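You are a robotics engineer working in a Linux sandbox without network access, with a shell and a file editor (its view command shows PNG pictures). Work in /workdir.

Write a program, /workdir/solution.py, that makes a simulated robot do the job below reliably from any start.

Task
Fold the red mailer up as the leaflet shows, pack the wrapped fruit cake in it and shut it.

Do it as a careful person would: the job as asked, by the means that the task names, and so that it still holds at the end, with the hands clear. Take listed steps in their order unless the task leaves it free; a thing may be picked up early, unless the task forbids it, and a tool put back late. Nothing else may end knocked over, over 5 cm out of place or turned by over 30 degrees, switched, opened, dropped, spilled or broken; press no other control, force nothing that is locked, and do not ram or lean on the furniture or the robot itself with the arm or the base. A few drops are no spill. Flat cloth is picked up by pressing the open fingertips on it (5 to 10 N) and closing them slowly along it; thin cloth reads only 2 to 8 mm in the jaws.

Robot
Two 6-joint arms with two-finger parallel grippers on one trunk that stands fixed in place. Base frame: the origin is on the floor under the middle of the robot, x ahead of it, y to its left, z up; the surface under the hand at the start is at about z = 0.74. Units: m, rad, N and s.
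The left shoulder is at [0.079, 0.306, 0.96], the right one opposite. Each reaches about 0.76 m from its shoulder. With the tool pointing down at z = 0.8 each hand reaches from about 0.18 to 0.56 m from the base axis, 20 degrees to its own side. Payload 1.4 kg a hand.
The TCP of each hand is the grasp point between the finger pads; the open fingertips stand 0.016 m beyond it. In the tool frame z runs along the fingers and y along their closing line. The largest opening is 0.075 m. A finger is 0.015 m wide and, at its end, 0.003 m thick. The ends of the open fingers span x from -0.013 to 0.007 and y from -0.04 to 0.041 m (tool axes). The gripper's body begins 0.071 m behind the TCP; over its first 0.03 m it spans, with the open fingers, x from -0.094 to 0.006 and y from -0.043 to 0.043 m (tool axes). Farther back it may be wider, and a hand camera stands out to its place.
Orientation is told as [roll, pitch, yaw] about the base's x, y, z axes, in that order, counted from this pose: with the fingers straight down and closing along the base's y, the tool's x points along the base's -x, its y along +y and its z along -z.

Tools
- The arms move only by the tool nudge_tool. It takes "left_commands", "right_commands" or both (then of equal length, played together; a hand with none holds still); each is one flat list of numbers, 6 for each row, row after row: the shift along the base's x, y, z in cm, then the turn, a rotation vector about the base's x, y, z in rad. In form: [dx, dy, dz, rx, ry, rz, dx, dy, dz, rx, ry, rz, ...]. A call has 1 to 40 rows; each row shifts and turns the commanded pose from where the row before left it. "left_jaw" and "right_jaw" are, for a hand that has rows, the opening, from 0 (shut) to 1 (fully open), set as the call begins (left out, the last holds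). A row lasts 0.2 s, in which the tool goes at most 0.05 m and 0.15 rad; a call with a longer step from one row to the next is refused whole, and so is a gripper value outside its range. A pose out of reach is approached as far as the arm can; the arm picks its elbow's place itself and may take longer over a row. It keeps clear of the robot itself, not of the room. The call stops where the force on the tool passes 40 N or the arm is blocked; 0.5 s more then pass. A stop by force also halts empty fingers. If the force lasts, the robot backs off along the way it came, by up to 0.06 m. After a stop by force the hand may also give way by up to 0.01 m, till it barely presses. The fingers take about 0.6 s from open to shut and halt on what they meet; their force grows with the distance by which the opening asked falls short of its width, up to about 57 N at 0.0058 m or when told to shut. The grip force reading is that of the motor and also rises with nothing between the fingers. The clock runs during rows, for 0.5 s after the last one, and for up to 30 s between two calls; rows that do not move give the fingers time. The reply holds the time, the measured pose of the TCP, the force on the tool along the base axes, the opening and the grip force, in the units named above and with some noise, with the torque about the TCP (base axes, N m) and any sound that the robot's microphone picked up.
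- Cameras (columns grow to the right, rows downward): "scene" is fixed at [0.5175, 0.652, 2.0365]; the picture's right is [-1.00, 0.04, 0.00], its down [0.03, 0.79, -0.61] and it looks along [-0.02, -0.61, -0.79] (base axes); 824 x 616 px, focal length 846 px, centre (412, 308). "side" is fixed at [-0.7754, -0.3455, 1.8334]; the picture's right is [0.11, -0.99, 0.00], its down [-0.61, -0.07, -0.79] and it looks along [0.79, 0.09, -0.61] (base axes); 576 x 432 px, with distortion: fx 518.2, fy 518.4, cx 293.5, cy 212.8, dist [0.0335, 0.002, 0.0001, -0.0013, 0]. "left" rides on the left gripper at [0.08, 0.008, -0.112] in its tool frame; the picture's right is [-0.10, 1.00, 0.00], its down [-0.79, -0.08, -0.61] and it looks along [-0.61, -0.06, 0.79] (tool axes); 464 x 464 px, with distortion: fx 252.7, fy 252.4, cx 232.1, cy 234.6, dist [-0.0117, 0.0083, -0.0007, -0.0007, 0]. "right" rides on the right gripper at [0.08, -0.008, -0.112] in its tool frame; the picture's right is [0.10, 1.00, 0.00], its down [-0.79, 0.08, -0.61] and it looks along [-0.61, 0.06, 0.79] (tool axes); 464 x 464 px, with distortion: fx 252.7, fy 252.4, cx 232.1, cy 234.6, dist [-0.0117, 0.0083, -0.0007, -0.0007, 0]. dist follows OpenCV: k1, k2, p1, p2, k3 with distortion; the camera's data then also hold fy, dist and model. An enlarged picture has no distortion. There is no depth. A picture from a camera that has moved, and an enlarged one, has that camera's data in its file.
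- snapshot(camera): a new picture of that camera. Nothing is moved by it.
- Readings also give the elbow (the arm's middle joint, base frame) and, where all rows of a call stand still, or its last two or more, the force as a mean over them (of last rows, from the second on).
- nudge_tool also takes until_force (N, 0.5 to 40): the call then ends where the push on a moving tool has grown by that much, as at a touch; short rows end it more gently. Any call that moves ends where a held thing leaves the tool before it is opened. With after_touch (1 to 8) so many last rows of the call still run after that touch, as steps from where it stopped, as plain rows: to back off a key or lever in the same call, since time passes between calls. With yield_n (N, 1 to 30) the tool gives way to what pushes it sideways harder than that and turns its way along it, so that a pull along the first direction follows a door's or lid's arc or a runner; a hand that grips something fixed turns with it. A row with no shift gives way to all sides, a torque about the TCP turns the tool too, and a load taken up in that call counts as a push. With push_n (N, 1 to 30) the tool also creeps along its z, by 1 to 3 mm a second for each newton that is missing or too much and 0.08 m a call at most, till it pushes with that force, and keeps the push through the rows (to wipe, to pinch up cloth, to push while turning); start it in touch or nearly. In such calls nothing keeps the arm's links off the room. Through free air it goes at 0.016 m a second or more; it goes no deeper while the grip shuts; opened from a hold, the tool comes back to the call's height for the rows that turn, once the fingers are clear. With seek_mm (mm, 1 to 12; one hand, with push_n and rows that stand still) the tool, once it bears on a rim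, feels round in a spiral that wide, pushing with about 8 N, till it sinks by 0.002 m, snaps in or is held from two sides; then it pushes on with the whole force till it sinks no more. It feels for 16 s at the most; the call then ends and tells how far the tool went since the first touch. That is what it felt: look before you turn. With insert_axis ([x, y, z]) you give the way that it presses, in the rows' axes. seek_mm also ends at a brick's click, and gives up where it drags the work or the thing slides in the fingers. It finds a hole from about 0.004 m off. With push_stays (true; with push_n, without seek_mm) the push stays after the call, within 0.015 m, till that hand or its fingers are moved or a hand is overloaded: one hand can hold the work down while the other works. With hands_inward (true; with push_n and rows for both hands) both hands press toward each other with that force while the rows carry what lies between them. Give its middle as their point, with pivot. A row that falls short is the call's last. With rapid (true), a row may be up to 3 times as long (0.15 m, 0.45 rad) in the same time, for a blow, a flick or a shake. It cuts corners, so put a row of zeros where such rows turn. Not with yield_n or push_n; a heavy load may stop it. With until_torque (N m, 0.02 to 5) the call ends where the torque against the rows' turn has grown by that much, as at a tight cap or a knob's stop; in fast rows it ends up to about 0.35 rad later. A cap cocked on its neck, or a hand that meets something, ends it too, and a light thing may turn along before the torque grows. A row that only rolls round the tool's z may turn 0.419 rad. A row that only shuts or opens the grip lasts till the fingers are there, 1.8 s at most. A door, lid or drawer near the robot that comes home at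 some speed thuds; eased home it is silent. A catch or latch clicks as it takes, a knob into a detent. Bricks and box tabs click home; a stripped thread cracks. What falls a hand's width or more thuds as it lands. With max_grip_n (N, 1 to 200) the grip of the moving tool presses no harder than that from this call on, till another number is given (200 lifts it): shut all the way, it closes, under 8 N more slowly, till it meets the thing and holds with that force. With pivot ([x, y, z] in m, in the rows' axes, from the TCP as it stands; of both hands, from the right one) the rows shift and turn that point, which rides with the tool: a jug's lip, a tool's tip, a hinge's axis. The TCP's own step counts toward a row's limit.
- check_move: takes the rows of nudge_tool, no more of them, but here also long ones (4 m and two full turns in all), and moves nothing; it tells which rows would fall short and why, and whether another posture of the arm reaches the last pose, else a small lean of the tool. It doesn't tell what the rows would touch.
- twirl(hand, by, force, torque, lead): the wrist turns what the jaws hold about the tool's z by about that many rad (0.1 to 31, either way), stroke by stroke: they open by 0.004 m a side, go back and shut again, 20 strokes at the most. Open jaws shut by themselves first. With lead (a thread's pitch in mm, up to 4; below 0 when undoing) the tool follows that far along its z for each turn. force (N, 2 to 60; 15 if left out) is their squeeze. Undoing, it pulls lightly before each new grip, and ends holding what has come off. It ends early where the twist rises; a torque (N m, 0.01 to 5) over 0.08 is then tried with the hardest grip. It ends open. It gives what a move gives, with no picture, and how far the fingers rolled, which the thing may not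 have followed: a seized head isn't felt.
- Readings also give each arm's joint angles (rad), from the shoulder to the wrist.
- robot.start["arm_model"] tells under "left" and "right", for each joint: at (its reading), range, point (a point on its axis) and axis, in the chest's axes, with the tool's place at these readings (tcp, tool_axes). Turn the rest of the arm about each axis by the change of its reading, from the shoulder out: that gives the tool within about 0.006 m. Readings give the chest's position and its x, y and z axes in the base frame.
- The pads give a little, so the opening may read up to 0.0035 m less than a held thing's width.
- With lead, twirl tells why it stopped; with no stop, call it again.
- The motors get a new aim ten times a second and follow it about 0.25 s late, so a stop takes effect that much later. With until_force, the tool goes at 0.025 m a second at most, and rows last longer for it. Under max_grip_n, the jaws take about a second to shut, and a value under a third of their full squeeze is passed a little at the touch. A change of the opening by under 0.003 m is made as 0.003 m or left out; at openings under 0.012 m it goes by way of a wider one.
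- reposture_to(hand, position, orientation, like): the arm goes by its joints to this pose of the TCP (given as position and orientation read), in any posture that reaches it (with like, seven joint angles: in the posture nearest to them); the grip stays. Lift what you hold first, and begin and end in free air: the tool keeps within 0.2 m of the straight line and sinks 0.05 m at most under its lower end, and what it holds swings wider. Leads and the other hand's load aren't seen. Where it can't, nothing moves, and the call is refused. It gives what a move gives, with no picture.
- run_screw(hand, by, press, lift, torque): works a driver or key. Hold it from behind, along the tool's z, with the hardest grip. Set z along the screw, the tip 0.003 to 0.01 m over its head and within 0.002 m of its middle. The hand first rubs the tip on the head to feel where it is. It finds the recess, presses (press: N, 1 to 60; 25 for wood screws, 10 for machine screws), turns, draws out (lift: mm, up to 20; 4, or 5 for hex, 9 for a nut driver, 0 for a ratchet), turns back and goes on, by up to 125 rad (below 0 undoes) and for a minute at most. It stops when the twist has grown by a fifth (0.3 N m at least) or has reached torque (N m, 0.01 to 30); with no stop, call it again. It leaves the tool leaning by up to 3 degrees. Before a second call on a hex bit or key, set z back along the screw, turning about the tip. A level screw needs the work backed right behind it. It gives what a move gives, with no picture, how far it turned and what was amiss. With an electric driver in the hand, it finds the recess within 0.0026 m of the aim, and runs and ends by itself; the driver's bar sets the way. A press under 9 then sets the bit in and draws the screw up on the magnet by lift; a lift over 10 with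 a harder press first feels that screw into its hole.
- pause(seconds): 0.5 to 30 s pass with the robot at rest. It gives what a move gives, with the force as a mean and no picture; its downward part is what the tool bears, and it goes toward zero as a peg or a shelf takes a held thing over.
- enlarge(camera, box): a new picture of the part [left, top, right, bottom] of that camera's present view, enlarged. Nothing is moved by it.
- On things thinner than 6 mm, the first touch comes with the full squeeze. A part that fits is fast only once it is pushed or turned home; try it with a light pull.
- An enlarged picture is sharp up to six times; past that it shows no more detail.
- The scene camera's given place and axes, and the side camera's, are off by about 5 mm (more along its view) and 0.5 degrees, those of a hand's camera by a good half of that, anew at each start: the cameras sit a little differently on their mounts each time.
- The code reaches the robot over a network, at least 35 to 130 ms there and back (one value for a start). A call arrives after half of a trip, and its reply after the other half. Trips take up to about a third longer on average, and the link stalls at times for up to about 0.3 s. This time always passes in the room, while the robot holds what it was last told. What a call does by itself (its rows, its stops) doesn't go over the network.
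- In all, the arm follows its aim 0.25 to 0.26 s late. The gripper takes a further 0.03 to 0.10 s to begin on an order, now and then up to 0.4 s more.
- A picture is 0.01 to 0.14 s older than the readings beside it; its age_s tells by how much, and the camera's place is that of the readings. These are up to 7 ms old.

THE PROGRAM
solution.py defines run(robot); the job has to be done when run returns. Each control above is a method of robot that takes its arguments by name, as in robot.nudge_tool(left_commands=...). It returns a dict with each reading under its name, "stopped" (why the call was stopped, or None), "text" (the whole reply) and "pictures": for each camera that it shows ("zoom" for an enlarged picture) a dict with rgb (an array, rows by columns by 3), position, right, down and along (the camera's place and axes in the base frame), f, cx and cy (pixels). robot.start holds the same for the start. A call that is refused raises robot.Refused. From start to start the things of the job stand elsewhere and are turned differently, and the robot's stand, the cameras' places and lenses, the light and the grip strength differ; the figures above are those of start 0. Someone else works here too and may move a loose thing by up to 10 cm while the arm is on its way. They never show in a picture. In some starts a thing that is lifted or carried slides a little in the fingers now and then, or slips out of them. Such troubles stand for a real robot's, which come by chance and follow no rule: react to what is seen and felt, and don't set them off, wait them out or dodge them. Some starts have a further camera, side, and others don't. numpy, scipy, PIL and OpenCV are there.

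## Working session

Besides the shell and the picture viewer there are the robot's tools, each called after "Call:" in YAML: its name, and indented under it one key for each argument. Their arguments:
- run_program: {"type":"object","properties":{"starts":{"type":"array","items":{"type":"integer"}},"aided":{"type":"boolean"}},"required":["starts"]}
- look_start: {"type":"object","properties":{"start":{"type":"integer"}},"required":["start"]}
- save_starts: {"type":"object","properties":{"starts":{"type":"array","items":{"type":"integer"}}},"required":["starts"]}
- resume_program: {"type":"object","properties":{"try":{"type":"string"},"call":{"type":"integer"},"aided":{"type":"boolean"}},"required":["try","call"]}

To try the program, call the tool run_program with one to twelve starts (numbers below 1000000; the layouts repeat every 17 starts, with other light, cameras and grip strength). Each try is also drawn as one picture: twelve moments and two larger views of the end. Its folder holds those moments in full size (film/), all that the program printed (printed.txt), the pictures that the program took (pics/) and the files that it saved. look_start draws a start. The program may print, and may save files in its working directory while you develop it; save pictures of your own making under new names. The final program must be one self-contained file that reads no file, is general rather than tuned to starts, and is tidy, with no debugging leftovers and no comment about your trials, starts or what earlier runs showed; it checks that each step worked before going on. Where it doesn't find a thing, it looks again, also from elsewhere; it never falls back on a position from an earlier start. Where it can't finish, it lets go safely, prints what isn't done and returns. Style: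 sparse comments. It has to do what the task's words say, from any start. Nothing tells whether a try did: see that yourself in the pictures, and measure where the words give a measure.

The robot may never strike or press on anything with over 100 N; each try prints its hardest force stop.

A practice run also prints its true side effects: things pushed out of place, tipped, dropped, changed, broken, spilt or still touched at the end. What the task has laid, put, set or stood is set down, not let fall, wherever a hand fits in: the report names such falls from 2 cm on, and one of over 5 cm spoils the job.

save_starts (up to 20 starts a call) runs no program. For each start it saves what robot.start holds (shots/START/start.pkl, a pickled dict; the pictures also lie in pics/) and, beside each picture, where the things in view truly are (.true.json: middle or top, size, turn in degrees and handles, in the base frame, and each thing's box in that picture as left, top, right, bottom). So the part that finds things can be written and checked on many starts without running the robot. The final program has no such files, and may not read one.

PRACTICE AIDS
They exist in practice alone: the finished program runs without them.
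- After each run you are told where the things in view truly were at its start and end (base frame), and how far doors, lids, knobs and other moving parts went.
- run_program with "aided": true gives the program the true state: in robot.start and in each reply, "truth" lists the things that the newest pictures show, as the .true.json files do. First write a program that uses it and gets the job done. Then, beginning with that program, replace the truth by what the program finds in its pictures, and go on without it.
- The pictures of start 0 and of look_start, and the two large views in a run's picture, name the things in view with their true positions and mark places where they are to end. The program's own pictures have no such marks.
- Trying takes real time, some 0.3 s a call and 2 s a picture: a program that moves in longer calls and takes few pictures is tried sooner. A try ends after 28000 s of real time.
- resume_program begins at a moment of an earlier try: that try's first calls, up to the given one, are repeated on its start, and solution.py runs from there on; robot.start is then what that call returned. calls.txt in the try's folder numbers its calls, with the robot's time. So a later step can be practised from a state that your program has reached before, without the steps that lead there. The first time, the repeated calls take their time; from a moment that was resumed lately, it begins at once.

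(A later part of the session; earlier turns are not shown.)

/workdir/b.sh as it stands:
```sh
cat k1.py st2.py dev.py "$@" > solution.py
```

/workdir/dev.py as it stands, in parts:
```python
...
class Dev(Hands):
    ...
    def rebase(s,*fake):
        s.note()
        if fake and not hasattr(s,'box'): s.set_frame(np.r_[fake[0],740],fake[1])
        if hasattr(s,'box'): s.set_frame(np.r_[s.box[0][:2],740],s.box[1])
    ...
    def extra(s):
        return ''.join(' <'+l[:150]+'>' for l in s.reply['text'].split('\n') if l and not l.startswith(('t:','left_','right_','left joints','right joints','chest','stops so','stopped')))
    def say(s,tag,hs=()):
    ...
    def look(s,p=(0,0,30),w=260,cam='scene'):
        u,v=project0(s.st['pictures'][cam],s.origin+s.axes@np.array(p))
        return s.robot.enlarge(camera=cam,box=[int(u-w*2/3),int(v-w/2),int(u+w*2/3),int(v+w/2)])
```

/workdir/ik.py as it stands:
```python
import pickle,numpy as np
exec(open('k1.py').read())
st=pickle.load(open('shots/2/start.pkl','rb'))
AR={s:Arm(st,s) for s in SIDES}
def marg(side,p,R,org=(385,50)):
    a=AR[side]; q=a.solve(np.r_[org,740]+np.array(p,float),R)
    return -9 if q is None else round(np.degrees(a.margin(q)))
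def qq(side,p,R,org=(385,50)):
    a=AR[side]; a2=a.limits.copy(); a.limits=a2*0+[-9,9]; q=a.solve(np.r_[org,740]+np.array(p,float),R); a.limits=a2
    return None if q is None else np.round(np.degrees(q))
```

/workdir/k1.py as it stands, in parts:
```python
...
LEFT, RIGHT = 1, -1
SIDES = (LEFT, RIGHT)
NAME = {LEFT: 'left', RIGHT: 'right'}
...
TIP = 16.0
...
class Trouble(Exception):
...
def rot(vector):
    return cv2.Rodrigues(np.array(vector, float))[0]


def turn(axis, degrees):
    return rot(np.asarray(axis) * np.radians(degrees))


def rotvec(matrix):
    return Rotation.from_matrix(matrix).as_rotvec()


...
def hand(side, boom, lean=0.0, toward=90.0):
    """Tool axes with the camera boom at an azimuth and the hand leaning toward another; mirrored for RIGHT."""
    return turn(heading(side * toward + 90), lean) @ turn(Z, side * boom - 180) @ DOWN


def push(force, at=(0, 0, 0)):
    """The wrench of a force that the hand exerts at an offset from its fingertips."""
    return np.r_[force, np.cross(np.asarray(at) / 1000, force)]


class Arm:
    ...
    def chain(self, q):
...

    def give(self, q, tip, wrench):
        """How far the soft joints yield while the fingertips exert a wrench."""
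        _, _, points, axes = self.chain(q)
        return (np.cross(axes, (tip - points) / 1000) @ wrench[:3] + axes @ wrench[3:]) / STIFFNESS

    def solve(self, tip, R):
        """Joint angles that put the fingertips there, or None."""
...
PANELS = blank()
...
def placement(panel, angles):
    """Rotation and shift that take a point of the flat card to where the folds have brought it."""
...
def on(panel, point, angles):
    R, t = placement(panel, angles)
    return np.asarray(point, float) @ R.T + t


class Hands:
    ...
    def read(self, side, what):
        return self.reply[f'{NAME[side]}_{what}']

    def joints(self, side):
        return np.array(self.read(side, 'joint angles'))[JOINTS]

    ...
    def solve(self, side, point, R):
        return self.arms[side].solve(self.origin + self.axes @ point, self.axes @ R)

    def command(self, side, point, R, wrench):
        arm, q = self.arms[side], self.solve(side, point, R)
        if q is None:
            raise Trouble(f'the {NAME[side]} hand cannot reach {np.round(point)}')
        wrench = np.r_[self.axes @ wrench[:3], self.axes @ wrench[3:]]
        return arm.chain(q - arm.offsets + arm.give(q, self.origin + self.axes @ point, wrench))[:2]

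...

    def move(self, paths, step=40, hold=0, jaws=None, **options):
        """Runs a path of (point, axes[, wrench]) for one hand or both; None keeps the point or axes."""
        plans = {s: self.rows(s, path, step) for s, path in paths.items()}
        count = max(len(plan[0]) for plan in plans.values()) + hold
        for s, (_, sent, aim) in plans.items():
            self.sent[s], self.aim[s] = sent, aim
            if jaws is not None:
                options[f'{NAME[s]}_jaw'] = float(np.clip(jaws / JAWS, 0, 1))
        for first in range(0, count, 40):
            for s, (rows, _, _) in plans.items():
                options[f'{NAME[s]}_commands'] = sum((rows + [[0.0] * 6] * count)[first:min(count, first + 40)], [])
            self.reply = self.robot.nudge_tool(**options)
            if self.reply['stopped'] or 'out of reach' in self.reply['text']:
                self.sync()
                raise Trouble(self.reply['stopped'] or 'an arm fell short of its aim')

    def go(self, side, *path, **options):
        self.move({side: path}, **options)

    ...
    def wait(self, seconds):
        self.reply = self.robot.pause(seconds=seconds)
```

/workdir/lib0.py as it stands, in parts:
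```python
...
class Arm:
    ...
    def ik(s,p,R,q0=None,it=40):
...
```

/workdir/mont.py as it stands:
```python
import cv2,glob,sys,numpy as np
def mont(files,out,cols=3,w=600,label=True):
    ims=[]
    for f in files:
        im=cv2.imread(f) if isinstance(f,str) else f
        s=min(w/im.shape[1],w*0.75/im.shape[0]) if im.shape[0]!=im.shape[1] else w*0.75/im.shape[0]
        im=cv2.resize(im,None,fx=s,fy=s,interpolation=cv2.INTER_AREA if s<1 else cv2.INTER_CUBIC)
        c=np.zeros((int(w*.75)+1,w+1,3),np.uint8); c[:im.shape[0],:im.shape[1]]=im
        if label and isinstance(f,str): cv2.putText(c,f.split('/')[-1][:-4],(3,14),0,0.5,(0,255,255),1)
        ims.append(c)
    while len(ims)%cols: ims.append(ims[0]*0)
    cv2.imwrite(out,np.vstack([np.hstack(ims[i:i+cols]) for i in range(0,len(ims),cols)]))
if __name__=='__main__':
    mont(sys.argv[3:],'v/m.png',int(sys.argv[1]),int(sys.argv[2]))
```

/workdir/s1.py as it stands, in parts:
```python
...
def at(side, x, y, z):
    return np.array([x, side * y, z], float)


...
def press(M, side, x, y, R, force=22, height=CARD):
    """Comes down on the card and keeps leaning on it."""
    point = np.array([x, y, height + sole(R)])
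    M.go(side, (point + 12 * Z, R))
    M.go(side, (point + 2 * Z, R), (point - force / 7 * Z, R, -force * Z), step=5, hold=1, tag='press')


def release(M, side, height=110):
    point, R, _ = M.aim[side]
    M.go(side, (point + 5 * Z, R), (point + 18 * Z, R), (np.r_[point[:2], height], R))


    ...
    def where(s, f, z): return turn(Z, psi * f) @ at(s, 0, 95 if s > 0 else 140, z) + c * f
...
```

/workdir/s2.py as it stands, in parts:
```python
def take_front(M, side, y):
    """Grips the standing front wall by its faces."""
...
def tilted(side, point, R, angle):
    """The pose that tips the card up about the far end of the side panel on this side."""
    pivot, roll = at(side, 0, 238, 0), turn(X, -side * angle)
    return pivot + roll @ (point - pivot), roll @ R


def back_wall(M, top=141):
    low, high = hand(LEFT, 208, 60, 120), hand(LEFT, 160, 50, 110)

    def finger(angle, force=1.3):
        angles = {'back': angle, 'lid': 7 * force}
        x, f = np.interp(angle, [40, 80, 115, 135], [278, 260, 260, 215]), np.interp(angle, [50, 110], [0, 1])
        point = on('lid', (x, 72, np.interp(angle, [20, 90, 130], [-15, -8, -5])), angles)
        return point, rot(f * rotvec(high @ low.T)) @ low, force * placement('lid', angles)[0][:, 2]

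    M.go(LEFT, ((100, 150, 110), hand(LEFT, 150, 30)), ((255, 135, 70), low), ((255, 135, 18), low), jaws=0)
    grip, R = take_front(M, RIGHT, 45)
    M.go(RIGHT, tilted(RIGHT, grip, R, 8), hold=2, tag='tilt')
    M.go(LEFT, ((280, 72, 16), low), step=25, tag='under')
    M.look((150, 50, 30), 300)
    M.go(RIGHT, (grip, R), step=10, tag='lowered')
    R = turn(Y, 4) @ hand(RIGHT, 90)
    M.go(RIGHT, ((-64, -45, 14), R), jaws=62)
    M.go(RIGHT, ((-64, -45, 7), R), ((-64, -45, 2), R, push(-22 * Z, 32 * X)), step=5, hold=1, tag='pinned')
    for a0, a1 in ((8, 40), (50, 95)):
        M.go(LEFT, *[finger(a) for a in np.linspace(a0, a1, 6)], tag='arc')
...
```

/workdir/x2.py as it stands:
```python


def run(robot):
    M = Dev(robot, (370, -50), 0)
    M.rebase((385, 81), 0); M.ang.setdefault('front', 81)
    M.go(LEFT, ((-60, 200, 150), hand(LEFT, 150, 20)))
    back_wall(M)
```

Call:
resume_program:
  try: "036_start2"
  call: 31
  aided: true

```text
start 2: the program crashed; ended at 70 s after 1 calls; force stops 0; side effects: none; picture: runs/037_start2/film.png
truly, at the start (base frame, m): red mailer middle [0.37, -0.065, 0.741], turned -117.0 degrees; wrapped fruit cake middle [0.632, 0.167, 0.759], turned 20.0 degrees; red mailer inside top [0.374, -0.066, 0.743], turned -117.0 degrees; red mailer left front ear middle [0.35, 0.095, 0.741], turned to -0.0 degrees (shut 90.0, open 0.0); red mailer right outer wall middle [0.306, -0.189, 0.741], turned to 0.0 degrees (shut 90.0, open 0.0); red mailer right front ear middle [0.228, -0.14, 0.741], turned to -0.0 degrees (shut 90.0, open 0.0); red mailer right wall top middle [0.29, -0.22, 0.741], turned to 0.0 degrees (shut 90.0, open 0.0); red mailer front wall middle [0.288, -0.022, 0.741], turned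 to 0.0 degrees (shut 90.0, open 0.0); red mailer right inner wall middle [0.275, -0.25, 0.741], turned to 0.0 degrees (shut 90.0, open 0.0); red mailer right back ear middle [0.391, -0.224, 0.741], turned to 0.0 degrees (shut 90.0, open 0.0); red mailer left outer wall middle [0.435, 0.06, 0.741], turned to 0.0 degrees (shut 90.0, open 0.0); red mailer left wall top middle [0.451, 0.091, 0.741], turned to 0.0 degrees (shut 90.0, open 0.0); red mailer back wall middle [0.453, -0.107, 0.741], turned to -0.0 degrees (shut 90.0, open 0.0); red mailer left inner wall middle [0.466, 0.121, 0.741], turned to 0.0 degrees (shut 90.0, open 0.0); red mailer right lid wing middle [0.48, -0.256, 0.741], turned to 0.0 degrees (shut 90.0, open 0.0); red mailer lid middle [0.534, -0.149, 0.741], turned to -0.0 degrees (shut 90.0, open 0.0)
truly, at the end (base frame, m): red mailer middle [0.39, 0.077, 0.741], turned -94.0 degrees; wrapped fruit cake middle [0.613, 0.366, 0.759], turned 0.0 degrees; red mailer inside top [0.394, 0.077, 0.743], turned -94.0 degrees; red mailer front wall middle [0.324, 0.081, 0.772], turned to 81.3 degrees (shut 90.0, open 0.0); red mailer back wall middle [0.483, 0.071, 0.742], turned to 0.0 degrees (shut 90.0, open 0.0); red mailer left front ear middle [0.331, 0.213, 0.771], turned to -1.0 degrees (shut 90.0, open 0.0); red mailer right front ear middle [0.315, -0.051, 0.771], turned to -1.0 degrees (shut 90.0, open 0.0); red mailer right outer wall middle [0.381, -0.063, 0.742], turned to 0.1 degrees (shut 90.0, open 0.0); red mailer right back ear middle [0.473, -0.061, 0.742], turned to 0.0 degrees (shut 90.0, open 0.0); red mailer left inner wall middle [0.403, 0.286, 0.742], turned to 0.0 degrees (shut 90.0, open 0.0); red mailer left wall top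 middle [0.4, 0.252, 0.742], turned to 0.1 degrees (shut 90.0, open 0.0); red mailer left outer wall middle [0.398, 0.217, 0.742], turned to 0.0 degrees (shut 90.0, open 0.0); red mailer right wall top middle [0.379, -0.097, 0.742], turned to 0.2 degrees (shut 90.0, open 0.0); red mailer lid middle [0.574, 0.066, 0.742], turned to -0.0 degrees (shut 90.0, open 0.0); red mailer left back ear middle [0.489, 0.204, 0.742], turned to 0.1 degrees (shut 90.0, open 0.0); red mailer right inner wall middle [0.377, -0.132, 0.742], turned to -0.0 degrees (shut 90.0, open 0.0)
truly, parts that move: red mailer left front ear turns from 90 (shut) to 0 (open) degrees: -0 at the start, -5.2 to 0.1 on the way, -1 at the end; red mailer right outer wall turns from 90 (shut) to 0 (open) degrees: 0 at the start, 0 to 0.2 on the way, 0.1 at the end; red mailer right front ear turns from 90 (shut) to 0 (open) degrees: -0 at the start, -5.2 to -0 on the way, -1 at the end; red mailer right wall top turns from 90 (shut) to 0 (open) degrees: 0 at the start, 0 to 0.2 on the way, 0.2 at the end; red mailer front wall turns from 90 (shut) to 0 (open) degrees: 0 at the start, 0 to 137.3 on the way, 81.3 at the end; red mailer right inner wall turns from 90 (shut) to 0 (open) degrees: 0 at the start, 0 to 0 on the way, -0 at the end; red mailer right back ear turns from 90 (shut) to 0 (open) degrees: 0 at the start, 0 to 0 on the way, 0 at the end; red mailer left outer wall turns from 90 (shut) to 0 (open) degrees: 0 at the start, 0 to 0.1 on the way, 0 at the end
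TROUBLE None the left hand cannot reach [186. 142.  88.] l[-58 201 152] e[2 1 2] F[-3 0 -1] w0.0/43 box[0 0 1] 0/0 fr=81
Traceback (most recent call last):
  File "solution.py", line 421, in run
    back_wall(M)
    ~~~~~~~~~^^^
  File "solution.py", line 391, in back_wall
    M.go(LEFT, ((100, 150, 110), hand(LEFT, 150, 30)), ((255, 135, 70), low), ((255, 135, 18), low), jaws=0)
    ~~~~^^^^^^^^^^^^^^^^^^^^^^^^^^^^^^^^^^^^^^^^^^^^^^^^^^^^^^^^^^^^^^^^^^^^^^^^^^^^^^^^^^^^^^^^^^^^^^^^^^^^
  File "solution.py", line 235, in go
    self.move({side: path}, **options)
    ~~~~~~~~~^^^^^^^^^^^^^^^^^^^^^^^^^
  File "solution.py", line 276, in move
    try: Hands.move(s,paths,**k)
         ~~~~~~~~~~^^^^^^^^^^^^^
  File "solution.py", line 220, in move
    plans = {s: self.rows(s, path, step) for s, path in paths.items()}
                ~~~~~~~~~^^^^^^^^^^^^^^^
  File "solution.py", line 210, in rows
    new = self.command(side, p0 + f * (p - p0), rot(f * spin) @ R0, w0 + f * (w - w0))
  File "solution.py", line 198, in command
    raise Trouble(f'the {NAME[side]} hand cannot reach {np.round(point)}')
<run_path>.Trouble: the left hand cannot reach [186. 142.  88.]
```

```bash
cd /workdir && python3 - <<'EOF'
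s=open('k1.py').read()
a=s.index("    def command(self, side, point, R, wrench):"); b=s.index("    def move(self, paths")
s=s[:a]+'''    def postures(self, side, start, goal, count):
        """Joint angles along a straight move, or along a move by the joints where that leaves the arm's reach."""
        (p0, R0), (p, R) = start, goal
        spin, shares = rotvec(R @ R0.T), np.arange(count + 1) / count
        angles = [self.solve(side, p0 + f * (p - p0), rot(f * spin) @ R0) for f in shares]
        if angles[-1] is None:
            raise Trouble(f'the {NAME[side]} hand cannot reach {np.round(p)}')
        if any(q is None for q in angles[1:]):
            first = self.joints(side) + self.arms[side].offsets if angles[0] is None else angles[0]
            angles = [first + f * (angles[-1] - first) for f in shares]
        return zip(shares[1:], angles[1:])

    def rows(self, side, path, step):
        arm, rows, sent, (p0, R0, w0) = self.arms[side], [], self.sent[side], self.aim[side]
        for p, R, *wrench in path:
            p, R = p0 if p is None else np.array(p, float), R0 if R is None else R
            w = np.r_[wrench[0], 0, 0, 0][:6] if wrench else np.zeros(6)
            count = int(max(np.linalg.norm(p - p0) / step, np.linalg.norm(rotvec(R @ R0.T)) / min(0.13, step / 120),
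                            np.linalg.norm((w - w0)[:3]) / 5)) + 1
            for f, q in self.postures(side, (p0, R0), (p, R), count):
                load = ((w0 + f * (w - w0)).reshape(2, 3) @ self.axes.T).ravel()
                new = arm.chain(q - arm.offsets + arm.give(q, load))[:2]
                row = np.r_[(new[0] - sent[0]) / 10, rotvec(new[1] @ sent[1].T)]
                parts = int(max(np.linalg.norm(row[:3]) / 4.9, np.linalg.norm(row[3:]) / 0.148)) + 1
                rows += [(row / parts).tolist()] * parts
                sent = new
            p0, R0, w0 = p, R, w
        return rows, sent, (p0, R0, w0)

'''+s[b:]
s=s.replace('''    def give(self, q, tip, wrench):''','''    def give(self, q, wrench):''').replace('''        _, _, points, axes = self.chain(q)
        return (np.cross(axes, (tip - points) / 1000)''','''        tcp, R, points, axes = self.chain(q)
        return (np.cross(axes, (tcp + TIP * R[:, 2] - points) / 1000)''')
open('k1.py','w').write(s)
EOF
sh b.sh s1.py s2.py x2.py; python3 fake.py 2 2>&1 | cut -c1-150 | tail -2; sed 's/(385, 81), 0)/(390, 77), -4)/' solution.py > /tmp/s.py; cp solution.py /tmp/keep.py; cp /tmp/s.py solution.py; python3 fake.py 2 2>&1 | cut -c1-150 | tail -2; cp /tmp/keep.py solution.py
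```

```text
off l[142 72 188] e[0 0 0] F[0 0 1] w0.0/0
back done
    raise Trouble(f'the {NAME[side]} hand cannot reach {np.round(p)}')
<run_path>.Trouble: the left hand cannot reach [280.  72.  16.]
```

```bash
cd /workdir && python3 - <<'EOF'
exec(open('/workdir/ik.py').read())
for org in ((400,-50),(400,80)):
  for lean in (50,55,60):
    print(org,lean,[[marg(LEFT,(280,72,16),hand(LEFT,tw+85,lean,tw),org),int(qq(LEFT,(280,72,16),hand(LEFT,tw+85,lean,tw),org)[2]) if qq(LEFT,(280,72,16),hand(LEFT,tw+85,lean,tw),org) is not None else None] for tw in (120,125,130,135,140)])
EOF
sed -i 's/hand(LEFT, 208, 60, 120), hand(LEFT, 160, 50, 110)/hand(LEFT, 218, 56, 133), hand(LEFT, 160, 50, 115)/; s/tilted(RIGHT, grip, R, 8)/tilted(RIGHT, grip, R, 7)/; s/((255, 135, 70), low), ((255, 135, 18), low)/((275, 125, 70), low), ((275, 125, 16), low)/; s/((100, 150, 110), hand(LEFT, 150, 30))/((100, 150, 110), hand(LEFT, 180, 40, 133))/' s2.py
sed -i 's/(385, 81), 0)/(390, 77), -4)/' x2.py
sh b.sh s1.py s2.py x2.py; python3 fake.py 2 2>&1 | cut -c1-150 | tail -2
```

```text
(400, -50) 50 [[-9, None], [-9, None], [25, 27], [38, 41], [41, 49]]
(400, -50) 55 [[-9, None], [-9, None], [36, 41], [40, 50], [43, 57]]
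(400, -50) 60 [[-9, None], [32, 37], [37, 48], [41, 56], [43, 62]]
(400, 80) 50 [[-9, None], [-9, None], [39, 42], [44, 53], [47, 61]]
(400, 80) 55 [[-9, None], [35, 37], [41, 50], [45, 59], [48, 66]]
(400, 80) 60 [[-9, None], [36, 44], [41, 56], [45, 64], [47, 71]]
off l[142 72 188] e[0 0 0] F[0 0 1] w0.0/0
back done
```

Call:
resume_program:
  try: "036_start2"
  call: 31
  aided: true

```text
start 2: the program ran to its end; ended at 125 s after 25 calls; force stops 0; side effects: none; picture: runs/038_start2/film.png
truly, at the start (base frame, m): red mailer middle [0.37, -0.065, 0.741], turned -117.0 degrees; wrapped fruit cake middle [0.632, 0.167, 0.759], turned 20.0 degrees; red mailer inside top [0.374, -0.066, 0.743], turned -117.0 degrees; red mailer left front ear middle [0.35, 0.095, 0.741], turned to -0.0 degrees (shut 90.0, open 0.0); red mailer right outer wall middle [0.306, -0.189, 0.741], turned to 0.0 degrees (shut 90.0, open 0.0); red mailer right front ear middle [0.228, -0.14, 0.741], turned to -0.0 degrees (shut 90.0, open 0.0); red mailer right wall top middle [0.29, -0.22, 0.741], turned to 0.0 degrees (shut 90.0, open 0.0); red mailer front wall middle [0.288, -0.022, 0.741], turned to 0.0 degrees (shut 90.0, open 0.0); red mailer right inner wall middle [0.275, -0.25, 0.741], turned to 0.0 degrees (shut 90.0, open 0.0); red mailer right back ear middle [0.391, -0.224, 0.741], turned to 0.0 degrees (shut 90.0, open 0.0); red mailer left outer wall middle [0.435, 0.06, 0.741], turned to 0.0 degrees (shut 90.0, open 0.0); red mailer left wall top middle [0.451, 0.091, 0.741], turned to 0.0 degrees (shut 90.0, open 0.0); red mailer back wall middle [0.453, -0.107, 0.741], turned to -0.0 degrees (shut 90.0, open 0.0); red mailer left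 inner wall middle [0.466, 0.121, 0.741], turned to 0.0 degrees (shut 90.0, open 0.0); red mailer right lid wing middle [0.48, -0.256, 0.741], turned to 0.0 degrees (shut 90.0, open 0.0); red mailer lid middle [0.534, -0.149, 0.741], turned to -0.0 degrees (shut 90.0, open 0.0)
truly, at the end (base frame, m): red mailer middle [0.39, 0.069, 0.742], turned -96.0 degrees; wrapped fruit cake middle [0.613, 0.366, 0.759], turned 0.0 degrees; red mailer inside top [0.394, 0.069, 0.743], turned -96.0 degrees; red mailer right inner wall middle [0.369, -0.139, 0.742], turned to 0.4 degrees (shut 90.0, open 0.0); red mailer right wall top middle [0.372, -0.105, 0.742], turned to -0.4 degrees (shut 90.0, open 0.0); red mailer right front ear middle [0.31, -0.056, 0.771], turned to -0.9 degrees (shut 90.0, open 0.0); red mailer right outer wall middle [0.375, -0.07, 0.742], turned to 0.0 degrees (shut 90.0, open 0.0); red mailer right back ear middle [0.462, -0.071, 0.759], turned to 0.2 degrees (shut 90.0, open 0.0); red mailer left lid wing middle [0.564, 0.173, 0.813], turned to 0.1 degrees (shut 90.0, open 0.0); red mailer right lid wing middle [0.539, -0.067, 0.813], turned to 1.1 degrees (shut 90.0, open 0.0); red mailer left back ear middle [0.489, 0.193, 0.759], turned to 0.1 degrees (shut 90.0, open 0.0); red mailer front wall middle [0.324, 0.076, 0.772], turned to 81.2 degrees (shut 90.0, open 0.0); red mailer back wall middle [0.477, 0.061, 0.76], turned to 35.0 degrees (shut 90.0, open 0.0); red mailer left inner wall middle [0.411, 0.278, 0.742], turned to 0.0 degrees (shut 90.0, open 0.0); red mailer left wall top middle [0.407, 0.243, 0.742], turned to 0.1 degrees (shut 90.0, open 0.0); red mailer tuck flap middle [0.622, 0.046, 0.863], turned to 1.2 degrees (shut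 90.0, open 0.0)
truly, parts that move: red mailer left front ear turns from 90 (shut) to 0 (open) degrees: -0 at the start, -1 to -0 on the way, -0.9 at the end; red mailer right outer wall turns from 90 (shut) to 0 (open) degrees: 0 at the start, -0.1 to 1.9 on the way, 0 at the end; red mailer right front ear turns from 90 (shut) to 0 (open) degrees: -0 at the start, -1 to -0 on the way, -0.9 at the end; red mailer right wall top turns from 90 (shut) to 0 (open) degrees: 0 at the start, -0.4 to 0.6 on the way, -0.4 at the end; red mailer front wall turns from 90 (shut) to 0 (open) degrees: 0 at the start, 0 to 84.7 on the way, 81.2 at the end; red mailer right inner wall turns from 90 (shut) to 0 (open) degrees: 0 at the start, 0 to 0.5 on the way, 0.4 at the end; red mailer right back ear turns from 90 (shut) to 0 (open) degrees: 0 at the start, 0 to 0.3 on the way, 0.2 at the end; red mailer left outer wall turns from 90 (shut) to 0 (open) degrees: 0 at the start, 0 to 0.1 on the way, 0.1 at the end
gripped r[-66 -43 28] e[-1 2 3] F[0 0 0] w2.2/34 box[0 0 2] 0/0 fr=82
tilt r[-66 -50 50] e[-1 -1 1] F[0 1 -1] w2.2/34 box[-2 -4 26] 0/7 fr=80 Ro=2
under l[283 74 16] e[3 2 0] F[3 1 -2] w0.0/43 box[-2 -6 26] -1/7
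lowered r[-67 -47 28] e[-2 -2 2] F[-1 -3 0] w2.2/35 box[0 -6 5] -1/3 fr=85
pinned r[-66 -46 0] e[-2 -1 -2] F[1 2 22] w62.2/0 box[0 -6 1] -1/0 fr=81 ba=4 li=3
arc l[224 78 145] e[3 6 -4] F[3 0 -1] w0.0/43 box[0 -7 1] -1/0 ba=36 li=12
arc l[37 77 196] e[6 5 -2] F[1 2 1] w0.0/44 ba=93
back l[231 76 133] e[0 4 -2] F[-4 1 0] w0.0/43 ba=41 li=1
press r[0 -210 -2] e[0 -5 -2] F[0 -1 19] w0.0/43 box[1 -8 2] -2/0 Ro=0
arc l[14 73 194] e[0 1 -1] F[3 0 0] w0.0/44 ba=35
arc l[-64 74 92] e[-1 2 0] F[0 0 0] w0.0/43
held l[-64 74 91] e[-2 2 -1] F[0 0 0] w0.0/43 r[0 -209 -2] e[0 -4 -2] F[2 0 19] w0.0/43
off l[142 72 190] e[0 0 2] F[-2 -1 1] w0.0/43
back done
```

```bash
cd /workdir && tail -28 runs/038_start2/calls.txt | cut -c1-90; python3 mont.py 2 640 runs/038_start2/pics/*zoom.png
```

```text
29 63.2 s pause
30 65.0 s nudge_tool
31 67.3 s nudge_tool
32 69.5 s nudge_tool
33 72.9 s nudge_tool
34 76.1 s nudge_tool
35 77.3 s nudge_tool
36 79.7 s nudge_tool
37 80.9 s nudge_tool
38 82.1 s nudge_tool
39 82.2 s enlarge
40 83.5 s nudge_tool
41 84.5 s nudge_tool
42 86.7 s nudge_tool
43 88.5 s nudge_tool
44 91.3 s nudge_tool
45 93.6 s nudge_tool
46 96.1 s nudge_tool
47 98.9 s nudge_tool
48 100.1 s nudge_tool
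49 102.5 s nudge_tool
50 105.3 s nudge_tool
51 107.3 s nudge_tool
52 107.5 s enlarge
53 118.1 s pause
54 120.7 s nudge_tool
55 122.5 s nudge_tool
56 124.9 s nudge_tool
```

View /workdir/v/m.png

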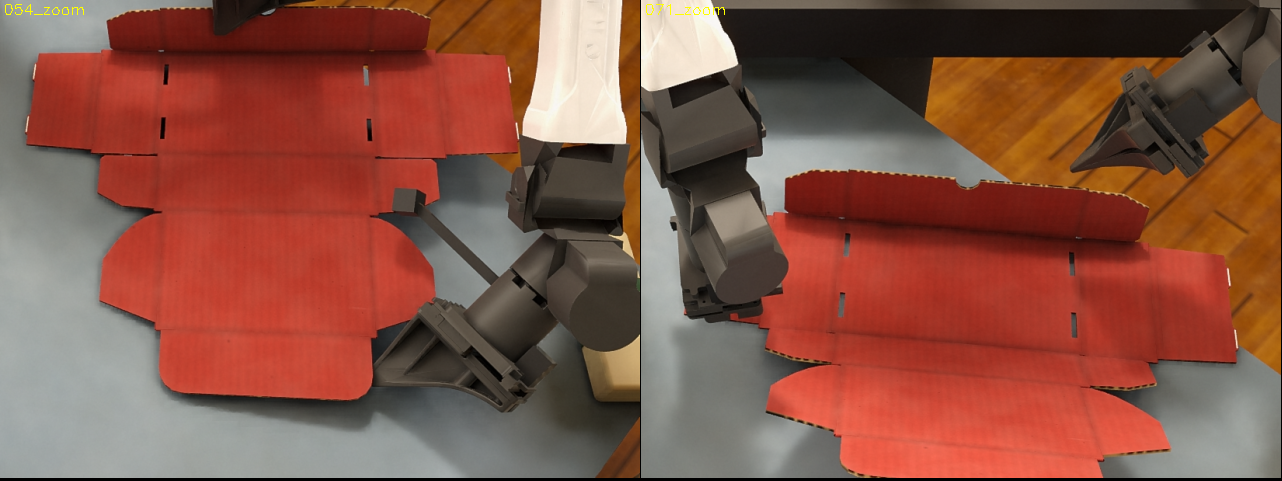

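```bash
cd /workdir && python3 - <<'EOF'
s=open('s2.py').read()
a=s.index("def back_wall")
s=s[:a]+'''def blend(x, knots, axes):
    """Tool axes part way along a list of them."""
    place = np.interp(x, knots, range(len(knots)))
    i = min(int(place), len(knots) - 2)
    return rot((place - i) * rotvec(axes[i + 1] @ axes[i].T)) @ axes[i]


UNDER_LID = hand(LEFT, 218, 56, 133)


def behind_lid(angle, moment=1.0, y=55):
    """The left fingertip on the outside of the lid, bending the back wall to this angle."""
    x = np.interp(angle, [20, 80, 95, 112, 140], [280, 262, 258, 232, 150])
    angles = {'back': angle, 'lid': moment * np.interp(x, [124, 260], [2, 11])}
    point = on('lid', (x, y, np.interp(angle, [20, 80, 112], [-20, -14, -3])), angles)
    R = blend(angle, [50, 90, 115], [UNDER_LID, hand(LEFT, 160, 50, 115), hand(LEFT, 110, 15, 20)])
    return point, R, moment * 270 / (x - 61.5) * placement('lid', angles)[0][:, 2]


def lift_back_wall(M):
    M.go(LEFT, ((100, 150, 110), hand(LEFT, 180, 40, 133)), ((275, 125, 70), UNDER_LID), ((275, 125, 16), UNDER_LID), jaws=0)
    grip, R = take_front(M, RIGHT, 45)
    M.go(RIGHT, tilted(RIGHT, grip, R, 7), hold=2, tag='tilt')
    M.go(LEFT, ((280, 68, 16), UNDER_LID), step=25, tag='under')
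    M.go(RIGHT, (grip, R), step=10, tag='lowered')
    R = turn(Y, 4) @ hand(RIGHT, 90)
    M.go(RIGHT, ((-64, -45, 14), R), jaws=62)
    M.go(RIGHT, ((-64, -45, 7), R), ((-64, -45, 2), R, push(-22 * Z, 32 * X)), step=5, hold=1, tag='pinned')
    M.go(LEFT, *[behind_lid(a) for a in np.linspace(10, 95, 12)], tag='arc')
    M.wait(3)
    M.go(LEFT, *[behind_lid(a, f) for a, f in ((85, 0.8), (70, 0.4), (55, 0), (35, 0))], tag='back')
    release(M, RIGHT)


def crease_back_wall(M, top=141):
    start = M.ang['back'] - 6
    R = hand(RIGHT, 170, 8)
    M.move({RIGHT: [((0, -205, 100), R)], LEFT: [behind_lid(start, 0, 170)]}, jaws=0, max_grip_n=200)
    press(M, RIGHT, 0, -205, R)
    M.go(LEFT, behind_lid(start, 0), tag='under')
    for a0, a1 in ((start, 90), (95, 115), (120, top)):
        M.go(LEFT, *[behind_lid(a, np.interp(a, [start, 100], [0, 1])) for a in np.linspace(a0, a1, 6)], tag='arc')
    M.look((-30, 0, 30), 260)
    M.wait(10); M.say('held', SIDES)
    M.go(LEFT, *[behind_lid(a, np.interp(a, [85, 140], [0, 1])) for a in (135, 125, 115, 105, 95, 85, 70)], tag='off')
    M.go(LEFT, behind_lid(70, 0, 170))
    release(M, RIGHT)
    M.say('back done')
'''
open('s2.py','w').write(s)
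open('x2.py','w').write('''

def run(robot):
    M = Dev(robot, (370, -50), 0)
    M.rebase((390, 69), -6); M.ang.setdefault('front', 81); M.ang.setdefault('back', 35)
    crease_back_wall(M)
''')
EOF
sh b.sh s1.py s2.py x2.py; python3 fake.py 2 2>&1 | cut -c1-150 | tail -3
```

```text
held l[-10 55 59] e[-5 0 -1] F[0 0 1] w65.0/0 r[2 -216 -11] e[2 -11 -12] F[0 0 -1] w65.0/0
off l[147 55 187] e[0 0 0] F[0 0 1] w65.0/0
back done
```

Call:
resume_program:
  try: "038_start2"
  call: 56
  aided: true

```text
start 2: the program ran to its end; ended at 159 s after 12 calls; force stops 0; side effects: none; picture: runs/039_start2/film.png
truly, at the start (base frame, m): red mailer middle [0.37, -0.065, 0.741], turned -117.0 degrees; wrapped fruit cake middle [0.632, 0.167, 0.759], turned 20.0 degrees; red mailer inside top [0.374, -0.066, 0.743], turned -117.0 degrees; red mailer left front ear middle [0.35, 0.095, 0.741], turned to -0.0 degrees (shut 90.0, open 0.0); red mailer right outer wall middle [0.306, -0.189, 0.741], turned to 0.0 degrees (shut 90.0, open 0.0); red mailer right front ear middle [0.228, -0.14, 0.741], turned to -0.0 degrees (shut 90.0, open 0.0); red mailer right wall top middle [0.29, -0.22, 0.741], turned to 0.0 degrees (shut 90.0, open 0.0); red mailer front wall middle [0.288, -0.022, 0.741], turned to 0.0 degrees (shut 90.0, open 0.0); red mailer right inner wall middle [0.275, -0.25, 0.741], turned to 0.0 degrees (shut 90.0, open 0.0); red mailer right back ear middle [0.391, -0.224, 0.741], turned to 0.0 degrees (shut 90.0, open 0.0); red mailer left outer wall middle [0.435, 0.06, 0.741], turned to 0.0 degrees (shut 90.0, open 0.0); red mailer left wall top middle [0.451, 0.091, 0.741], turned to 0.0 degrees (shut 90.0, open 0.0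); red mailer back wall middle [0.453, -0.107, 0.741], turned to -0.0 degrees (shut 90.0, open 0.0); red mailer left inner wall middle [0.466, 0.121, 0.741], turned to 0.0 degrees (shut 90.0, open 0.0); red mailer right lid wing middle [0.48, -0.256, 0.741], turned to 0.0 degrees (shut 90.0, open 0.0); red mailer lid middle [0.534, -0.149, 0.741], turned to -0.0 degrees (shut 90.0, open 0.0)
truly, at the end (base frame, m): red mailer middle [0.388, 0.07, 0.741], turned -96.0 degrees; wrapped fruit cake middle [0.613, 0.366, 0.759], turned 0.0 degrees; red mailer inside top [0.392, 0.069, 0.743], turned -96.0 degrees; red mailer left lid wing middle [0.48, 0.182, 0.864], turned to 1.2 degrees (shut 90.0, open 0.0); red mailer right lid wing middle [0.456, -0.058, 0.864], turned to 1.0 degrees (shut 90.0, open 0.0); red mailer right inner wall middle [0.368, -0.139, 0.742], turned to 0.5 degrees (shut 90.0, open 0.0); red mailer right wall top middle [0.371, -0.104, 0.742], turned to -0.5 degrees (shut 90.0, open 0.0); red mailer right front ear middle [0.309, -0.056, 0.771], turned to -0.8 degrees (shut 90.0, open 0.0); red mailer right back ear middle [0.442, -0.069, 0.771], turned to -0.7 degrees (shut 90.0, open 0.0); red mailer right outer wall middle [0.375, -0.07, 0.742], turned to 0.1 degrees (shut 90.0, open 0.0); red mailer left back ear middle [0.468, 0.195, 0.771], turned to -0.7 degrees (shut 90.0, open 0.0); red mailer tuck flap middle [0.48, 0.061, 0.95], turned to 0.8 degrees (shut 90.0, open 0.0); red mailer lid middle [0.468, 0.062, 0.863], turned to 1.4 degrees (shut 90.0, open 0.0); red mailer front wall middle [0.322, 0.076, 0.772], turned to 81.0 degrees (shut 90.0, open 0.0); red mailer back wall middle [0.455, 0.063, 0.773], turned to 80.5 degrees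 (shut 90.0, open 0.0); red mailer left wall top middle [0.405, 0.244, 0.742], turned to 0.1 degrees (shut 90.0, open 0.0)
truly, parts that move: red mailer left front ear turns from 90 (shut) to 0 (open) degrees: -0 at the start, -1 to -0 on the way, -0.9 at the end; red mailer right outer wall turns from 90 (shut) to 0 (open) degrees: 0 at the start, -0.1 to 2.1 on the way, 0.1 at the end; red mailer right front ear turns from 90 (shut) to 0 (open) degrees: -0 at the start, -1 to -0 on the way, -0.8 at the end; red mailer right wall top turns from 90 (shut) to 0 (open) degrees: 0 at the start, -0.5 to 1.6 on the way, -0.5 at the end; red mailer front wall turns from 90 (shut) to 0 (open) degrees: 0 at the start, 0 to 84.7 on the way, 81 at the end; red mailer right inner wall turns from 90 (shut) to 0 (open) degrees: 0 at the start, 0 to 1.3 on the way, 0.5 at the end; red mailer right back ear turns from 90 (shut) to 0 (open) degrees: 0 at the start, -7.3 to 0.3 on the way, -0.7 at the end; red mailer left outer wall turns from 90 (shut) to 0 (open) degrees: 0 at the start, -1 to 0.1 on the way, 0 at the end
press r[-1 -209 -1] e[-1 -4 -2] F[2 0 22] w0.0/43 box[0 0 2] 0/0 fr=81 ba=35
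under l[262 57 87] e[2 2 -1] F[-1 1 1] w0.0/43 box[0 0 11] 0/4 Ro=2
arc l[53 55 197] e[1 0 -2] F[0 0 -1] w0.0/43 box[0 0 14] 0/5 Rr=2 ba=93 li=7
arc l[-21 56 144] e[-5 1 0] F[-2 1 1] w0.0/43 box[0 0 2] 0/0 Rr=0 Ro=0 ba=117
arc l[-18 58 63] e[-12 3 4] F[-1 0 5] w0.0/43 box[0 0 1] 0/0 Rbe=-3 Lbe=-3 ba=138 li=13
held l[-17 57 62] e[-11 2 3] F[-1 0 4] w0.0/43 r[0 -209 -2] e[0 -4 -2] F[2 -1 21] w0.0/43 Rbe=-7 Lbe=-7 li=10
off l[146 56 186] e[-1 1 -1] F[-3 1 0] w0.0/43 box[-2 1 2] 0/0 Rbe=-1 Lbe=-1 ba=80 li=1
back done box[-2 1 1] 0/0
```

```bash
cd /workdir
cat > col.py <<'EOF'
"""clearances of the hand from the card; exec after k1"""
def hand_points(w=0.0):
    P=[]
    for z in np.r_[np.arange(16,-62,-3.0)]:
        t=np.interp(-z,[-16,10,48,62],[3,7,25,27]); x0=np.interp(-z,[-16,30,47],[-6,-50,-95])
        for x in np.linspace(x0,6,max(3,int((6-x0)/4))):
            for sg in (1,-1):
                for y in (w/2,w/2+t): P.append((x,sg*y,z))
    hy=max(43,w/2+30)
    for x in np.linspace(-94,6,21):
        for y in np.linspace(-hy,hy,19):
            for z in (-62,-72,-82): P.append((x,y,z))
    for z in np.arange(-82,-190,-6):
        for a in np.arange(0,6.28,0.25): P.append((-44+32*np.cos(a),32*np.sin(a),z))
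    for x in np.arange(-15,100,5):
        for y in (-18,0,18) if x>65 else (-6,6):
            for z in (-97,-111,-125): P.append((x,y,z))
    return np.array(P)-(0,0,16)
def sn(k): return k if isinstance(k,str) else 'RL'[k[1]>0]+' '+k[0]
def poly_dist(Q,poly):
    poly=np.array(poly,float); a=poly; b=np.roll(poly,-1,0); d=b-a
    t=np.clip(((Q[:,None]-a)*d).sum(2)/np.maximum((d*d).sum(1),1e-9),0,1); D=np.linalg.norm(Q[:,None]-a-t[...,None]*d,axis=2).min(1)
    cr=((a[:,1]>Q[:,None,1])!=(b[:,1]>Q[:,None,1]))&(Q[:,None,0]<a[:,0]+(Q[:,None,1]-a[:,1])*d[:,0]/np.where(d[:,1]==0,1e-9,d[:,1]))
    return np.where(cr.sum(1)%2==1,0,D)
def clear(point,R,angles,w=0,lim=10,org=(385,50),other=None):
    H=hand_points(w); W=H@R.T+point; o=[]
    for k in PANELS:
        Q,t=placement(k,angles); L=(W-t)@Q; near=np.abs(L[:,2]-1.5)<lim+2
        if not near.any(): continue
        d=np.hypot(poly_dist(L[near,:2],PANELS[k][3]),np.maximum(np.abs(L[near,2]-1.5)-1.5,0)); i=d.argmin()
        if d[i]<lim:
            up=-H[near][d<d[i]+0.7,2]; o.append('%s %.0f@%d-%d'%(sn(k),d[i],up.min(),up.max()))
    if W[:,2].min()<lim: o.append('table %.0f@%d'%(W[:,2].min(),-H[W[:,2].argmin(),2]))
    B=W+np.r_[org,0]; d=np.hypot(np.maximum(B[:,0]-170,0),np.maximum(np.abs(B[:,2]-100)-25,0)).min()
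    if d<lim+10: o.append('shelf %.0f'%d)
    if other is not None:
        from scipy.spatial import cKDTree
        d=cKDTree(hand_points(other[2] if len(other)>2 else 0)@other[1].T+other[0]).query(W)[0].min()
        if d<40: o.append('OTHER %.0f'%d)
    return '; '.join(o)
def reach(side,p,R): return min(marg(side,p,R,(x,y)) for x in (370,400) for y in (-50,85))
EOF
cat > s3.py <<'EOF'


def on_ear(M, side, wall, angle, moment=1.0):
    """A fingertip on the outside of an ear, bending it to this angle."""
    ear, sign = (f'{wall} ear', side), 1 if wall == 'back' else -1
    angles = {**M.ang, ear: angle}
    if wall == 'back':
        R = blend(angle, [25, 80, 125], [hand(side, 175, 52, 88), hand(side, 150, 42, 125), hand(side, 110, 30, 150)])
        height, radius = np.interp(angle, [30, 100], [26, 36]), np.interp(angle, [30, 100], [38, 36])
    else:
        R = blend(angle, [0, 70, 140], [hand(side, 245, 8, 130), hand(side, 195, 12, 90), hand(side, 135, 12, 60)])
        height, radius = 36, 36
    point = on(ear, (sign * (61.5 + height), side * (105 + radius), -5), angles)
    return point, R, moment * 75 / radius * placement(ear, angles)[0][:, 2]


def holder(side):
    return 0, side * 55, hand(side, 90, 25)


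def fold_ear(M, side, wall, top=150):
    start, R, _ = on_ear(M, side, wall, -22, 0)
    way = at(side, 0, 60, 45) if wall == 'back' else 60 * Z
    M.go(side, (np.r_[(start + way)[:2], 110], R), (start + way, R), (start, R), tag='at ear')
    for a0, a1 in ((-10, 50), (60, 100), (110, top)):
        M.go(side, *[on_ear(M, side, wall, a, np.interp(a, [-10, 10], [0, 1])) for a in np.linspace(a0, a1, 5)], tag='ear')
    M.wait(8); M.say('held', SIDES)
    path = [on_ear(M, side, wall, a, np.interp(a, [85, top], [0, 1])) for a in np.linspace(top - 10, 66, 6)]
    M.go(side, *path, (path[-1][0] + at(side, -20, 45, 60), None), tag='off')
EOF
cat > t3.py <<'EOF'
exec(open('ik.py').read()); exec(open('col.py').read())
for f in ('s1.py','s2.py','s3.py'): exec(open(f).read())
class M: ang={'front':81,'back':81}
for wall in ('back','front'):
    for a in (-22,0,25,50,75,90,110,130,150):
        p,R,f=on_ear(M,LEFT,wall,a); pr,Rr,_=on_ear(M,RIGHT,wall,a)
        x,y,Rh=holder(RIGHT)
        print(wall,a,np.round(p),reach(LEFT,p,R),reach(RIGHT,pr,Rr),clear(p,R,{**M.ang,(wall+' ear',1):max(a,0)},other=(np.array([x,y,5]),Rh)))
    M.ang['back ear',1]=80
M.ang['front ear',1]=80
x,y,Rh=holder(LEFT); print(clear(np.array([x,y,5]),Rh,M.ang,lim=20),reach(LEFT,(x,y,5),Rh))
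EOF
python3 t3.py
```

```text
back -22 [ 86. 138.  24.] 25 32 L back ear 9@24-30
back 0 [ 72. 143.  26.] 27 34 L back ear 0@0-21
back 25 [ 56. 142.  29.] 30 36 L back ear 0@0-9
back 50 [ 42. 134.  34.] 44 45 L back ear 0@0-3; L wing 0@78-78
back 75 [ 33. 121.  39.] 44 43 L back ear 2@0-3; L wing 0@54-78
back 90 [ 31. 112.  41.] 40 41 L back ear 0@0-12; L wing 0@63-78
back 110 [32. 99. 43.] 40 42 lid 9@78-78; L back ear 0@0-12
back 130 [36. 87. 42.] 40 44 L back ear 0@0-9; OTHER 15
back 150 [44. 77. 41.] 43 47 L back ear 0@0-9; OTHER 6
front -22 [-86. 136.  34.] 18 13 L front ear 4@15-18
front 0 [-74. 141.  36.] 21 15 L front ear 0@0-21
front 25 [-58. 140.  39.] 40 36 L front ear 0@0-21
front 50 [-44. 133.  41.] 48 49 L front ear 0@3-15
front 75 [-34. 121.  42.] 51 49 L front ear 1@3-15
front 90 [-32. 112.  43.] 47 45 L front ear 2@0-12
front 110 [-32.  99.  43.] 43 41 lid 8@63-63; L front ear 2@0-3; L wing 1@78-78
front 130 [-36.  87.  42.] 40 37 lid 5@78-88; L front ear 2@0-3; OTHER 21
front 150 [-44.  77.  41.] 39 36 L front ear 1@0-3; OTHER 7
floor 0@0-0; L front ear 17@78-78; L back ear 17@78-78; table 2@0 50
```

```bash
cd /workdir && cat >> col.py <<'EOF'
from scipy.spatial import cKDTree
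def card_cloud(angles,keys):
    P=[]
    for k in keys:
        poly=np.array(PANELS[k][3],float); lo,hi=poly.min(0),poly.max(0)
        G=np.stack(np.meshgrid(np.arange(lo[0],hi[0],3.),np.arange(lo[1],hi[1],3.)),-1).reshape(-1,2); G=G[poly_dist(G,poly)==0]
        E=np.vstack([np.linspace(a,b,int(np.linalg.norm(a-b)/2)+2) for a,b in zip(poly,np.roll(poly,-1,0))])
        G=np.vstack([G,E]); P.append(on(k,np.c_[G,np.full(len(G),1.5)],angles))
    return np.vstack(P)
def candidates(booms=range(45,271,15),leans=(0,12,24,34,44,54,62),step=20):
    return [(b,l,t) for b in booms for l in leans for t in (range(0,360,step) if l else [90])]
def best_path(side,way,w=0,cands=None,smooth=0.06,want=16,extra=None,free=22,wt=4):
    """way: list of (point, angles, target panels, other hand or None)"""
    C=cands or candidates(); RS=np.array([hand(side,*c) for c in C]); H=hand_points(w); H=H[np.r_[np.arange(0,len(H),4)]]; up=-H[:,2]
    cost=[]
    for n,(p,angles,target,other) in enumerate(way):
        T=cKDTree(card_cloud(angles,[k for k in PANELS if k not in target])); T2=cKDTree(card_cloud(angles,target)) if target else None
        T3=cKDTree(hand_points(other[2] if len(other)>2 else 0)@other[1].T+other[0]) if other else None
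        c=np.full(len(C),1e3)
        for i,R in enumerate(RS):
            W=H@R.T+p
            if W[up>8,2].min()<3: continue
            m=min(marg(side,p,R,o) for o in ((400,-50),(400,85)))
            if m<5: continue
            m=min(m,*(marg(side,p,R,o) for o in ((370,-50),(370,85))))
            if m<5: continue
            need=np.minimum(want,4+up*0.25)
            v=max(0,(need-T.query(W,distance_upper_bound=30)[0]+1.5).max())**2/8+max(0,18-m)**2/30+max(0,(need-W[:,2]).max())**2/8
            if T2: v+=max(0,(np.minimum(want,wt+(up-free)*0.2)-T2.query(W,distance_upper_bound=30)[0]+1.5)[up>free].max())**2/6
            if T3: v+=max(0,30-T3.query(W,distance_upper_bound=40)[0].min())**2/30
            v+=max(0,20-np.hypot(np.maximum(W[:,0]+375-170,0),np.maximum(np.abs(W[:,2]-100)-25,0)).min())**2/10
            c[i]=v+C[i][1]*0.004+(extra(n,R) if extra else 0)
        cost.append(c)
    q=Rotation.from_matrix(RS).as_quat(); D=(2*np.degrees(np.arccos(np.clip(np.abs(q@q.T),0,1)))*smooth)**2/3
    acc=cost[0]; back=[]
    for c in cost[1:]:
        S=acc[:,None]+D; back.append(S.argmin(0)); acc=S.min(0)+c
    i=acc.argmin(); out=[i]
    for b in back[::-1]: i=b[i]; out.append(i)
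    out=out[::-1]
    for i,c,(p,angles,target,other) in zip(out,cost,way): print(np.round(p),C[i],'cost %.1f'%c[i],'reach',reach(side,p,RS[i]),clear(p,RS[i],angles,w,lim=14,other=other))
    return [C[i] for i in out]
EOF
cat > t3.py <<'EOF'
import sys
exec(open('ik.py').read()); exec(open('col.py').read())
for f in ('s1.py','s2.py','s3.py'): exec(open(f).read())
class M: ang={'front':81,'back':81}
wall=sys.argv[1]
if sys.argv[2]=='2': M.ang['back ear' if wall=='front' else 'front ear',1]=80
way=[]
for a in (-22,0,25,50,75,100,125,150):
    p,R,f=on_ear(M,LEFT,wall,a)
    way.append((p,{**M.ang,(wall+' ear',1):max(a,0)},[(wall+' ear',1)],None))
print(sys.argv[1:]); best_path(LEFT,way)
EOF
nproc; time (for a in "back 1" "back 2" "front 1" "front 2"; do OMP_NUM_THREADS=1 python3 t3.py $a > /tmp/o_${a// /} & done; wait); cat /tmp/o_*
```

```text
2
['back', '1']
[ 86. 138.  24.] (195, 62, 100) cost 0.2 reach 26 L back ear 6@27-33
[ 72. 143.  26.] (210, 62, 120) cost 1.3 reach 30 L back ear 0@0-24
[ 56. 142.  29.] (210, 62, 120) cost 0.7 reach 29 L back ear 0@0-21
[ 42. 134.  34.] (210, 54, 120) cost 0.2 reach 38 L back ear 0@0-12
[ 33. 121.  39.] (210, 54, 120) cost 0.2 reach 38 L back ear 0@0-0
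[ 31. 105.  43.] (210, 54, 120) cost 0.2 reach 39 L back ear 1@0-0
[34. 90. 42.] (225, 54, 140) cost 0.2 reach 24 L back ear 2@0-0
[44. 77. 41.] (225, 54, 140) cost 0.2 reach 26 L back ear 2@0-0; L wing 14@51-57
['back', '2']
[ 86. 138.  24.] (150, 62, 100) cost 0.2 reach 26 L back ear 2@30-33; table 11@113
[ 72. 143.  26.] (150, 62, 100) cost 1.6 reach 26 L back ear 0@0-24; table 13@113
[ 56. 142.  29.] (150, 62, 100) cost 0.2 reach 26 L back ear 0@0-18
[ 42. 134.  34.] (150, 62, 100) cost 0.3 reach 26 L back ear 1@0-0; L wing 10@54-54
[ 33. 121.  39.] (150, 62, 120) cost 0.2 reach 33 L back ear 2@0-0; L inner 13@113-113; table 11@113
[ 31. 105.  43.] (150, 54, 140) cost 0.2 reach 22 L front ear 13@39-45; L back ear 1@0-3
[34. 90. 42.] (150, 54, 140) cost 0.2 reach 23 L back ear 1@0-0
[44. 77. 41.] (150, 54, 140) cost 0.2 reach 25 L back ear 2@0-0; L wing 12@63-78
['front', '1']
[-86. 136.  34.] (240, 12, 120) cost 0.0 reach 25 L front ear 2@18-18
[-74. 141.  36.] (240, 12, 120) cost 0.0 reach 27 L front ear 0@0-18
[-58. 140.  39.] (240, 12, 120) cost 0.0 reach 29 L front ear 0@6-21
[-44. 133.  41.] (240, 12, 120) cost 0.0 reach 29 L front ear 0@0-18
[-34. 121.  42.] (240, 12, 120) cost 0.0 reach 28 L front ear 0@0-18
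[-31. 105.  43.] (240, 12, 120) cost 0.0 reach 26 L front ear 0@0-15
[-34.  90.  42.] (240, 12, 120) cost 0.0 reach 23 L front ear 0@0-9
[-44.  77.  41.] (240, 12, 120) cost 0.0 reach 21 front 13@27-33; L front ear 0@0-21
['front', '2']
[-86. 136.  34.] (240, 12, 120) cost 0.0 reach 25 L front ear 2@18-18
[-74. 141.  36.] (240, 12, 120) cost 0.0 reach 27 L front ear 0@0-18
[-58. 140.  39.] (240, 12, 120) cost 0.0 reach 29 L front ear 0@6-21
[-44. 133.  41.] (240, 12, 120) cost 0.0 reach 29 L front ear 0@0-18
[-34. 121.  42.] (240, 12, 120) cost 0.0 reach 28 L front ear 0@0-18
[-31. 105.  43.] (240, 12, 120) cost 0.0 reach 26 L front ear 0@0-15
[-34.  90.  42.] (240, 12, 120) cost 0.0 reach 23 L front ear 0@0-9
[-44.  77.  41.] (240, 12, 120) cost 0.0 reach 21 front 13@27-33; L front ear 0@0-21
real	0m36.781s
user	1m11.973s
sys	0m0.395s
```

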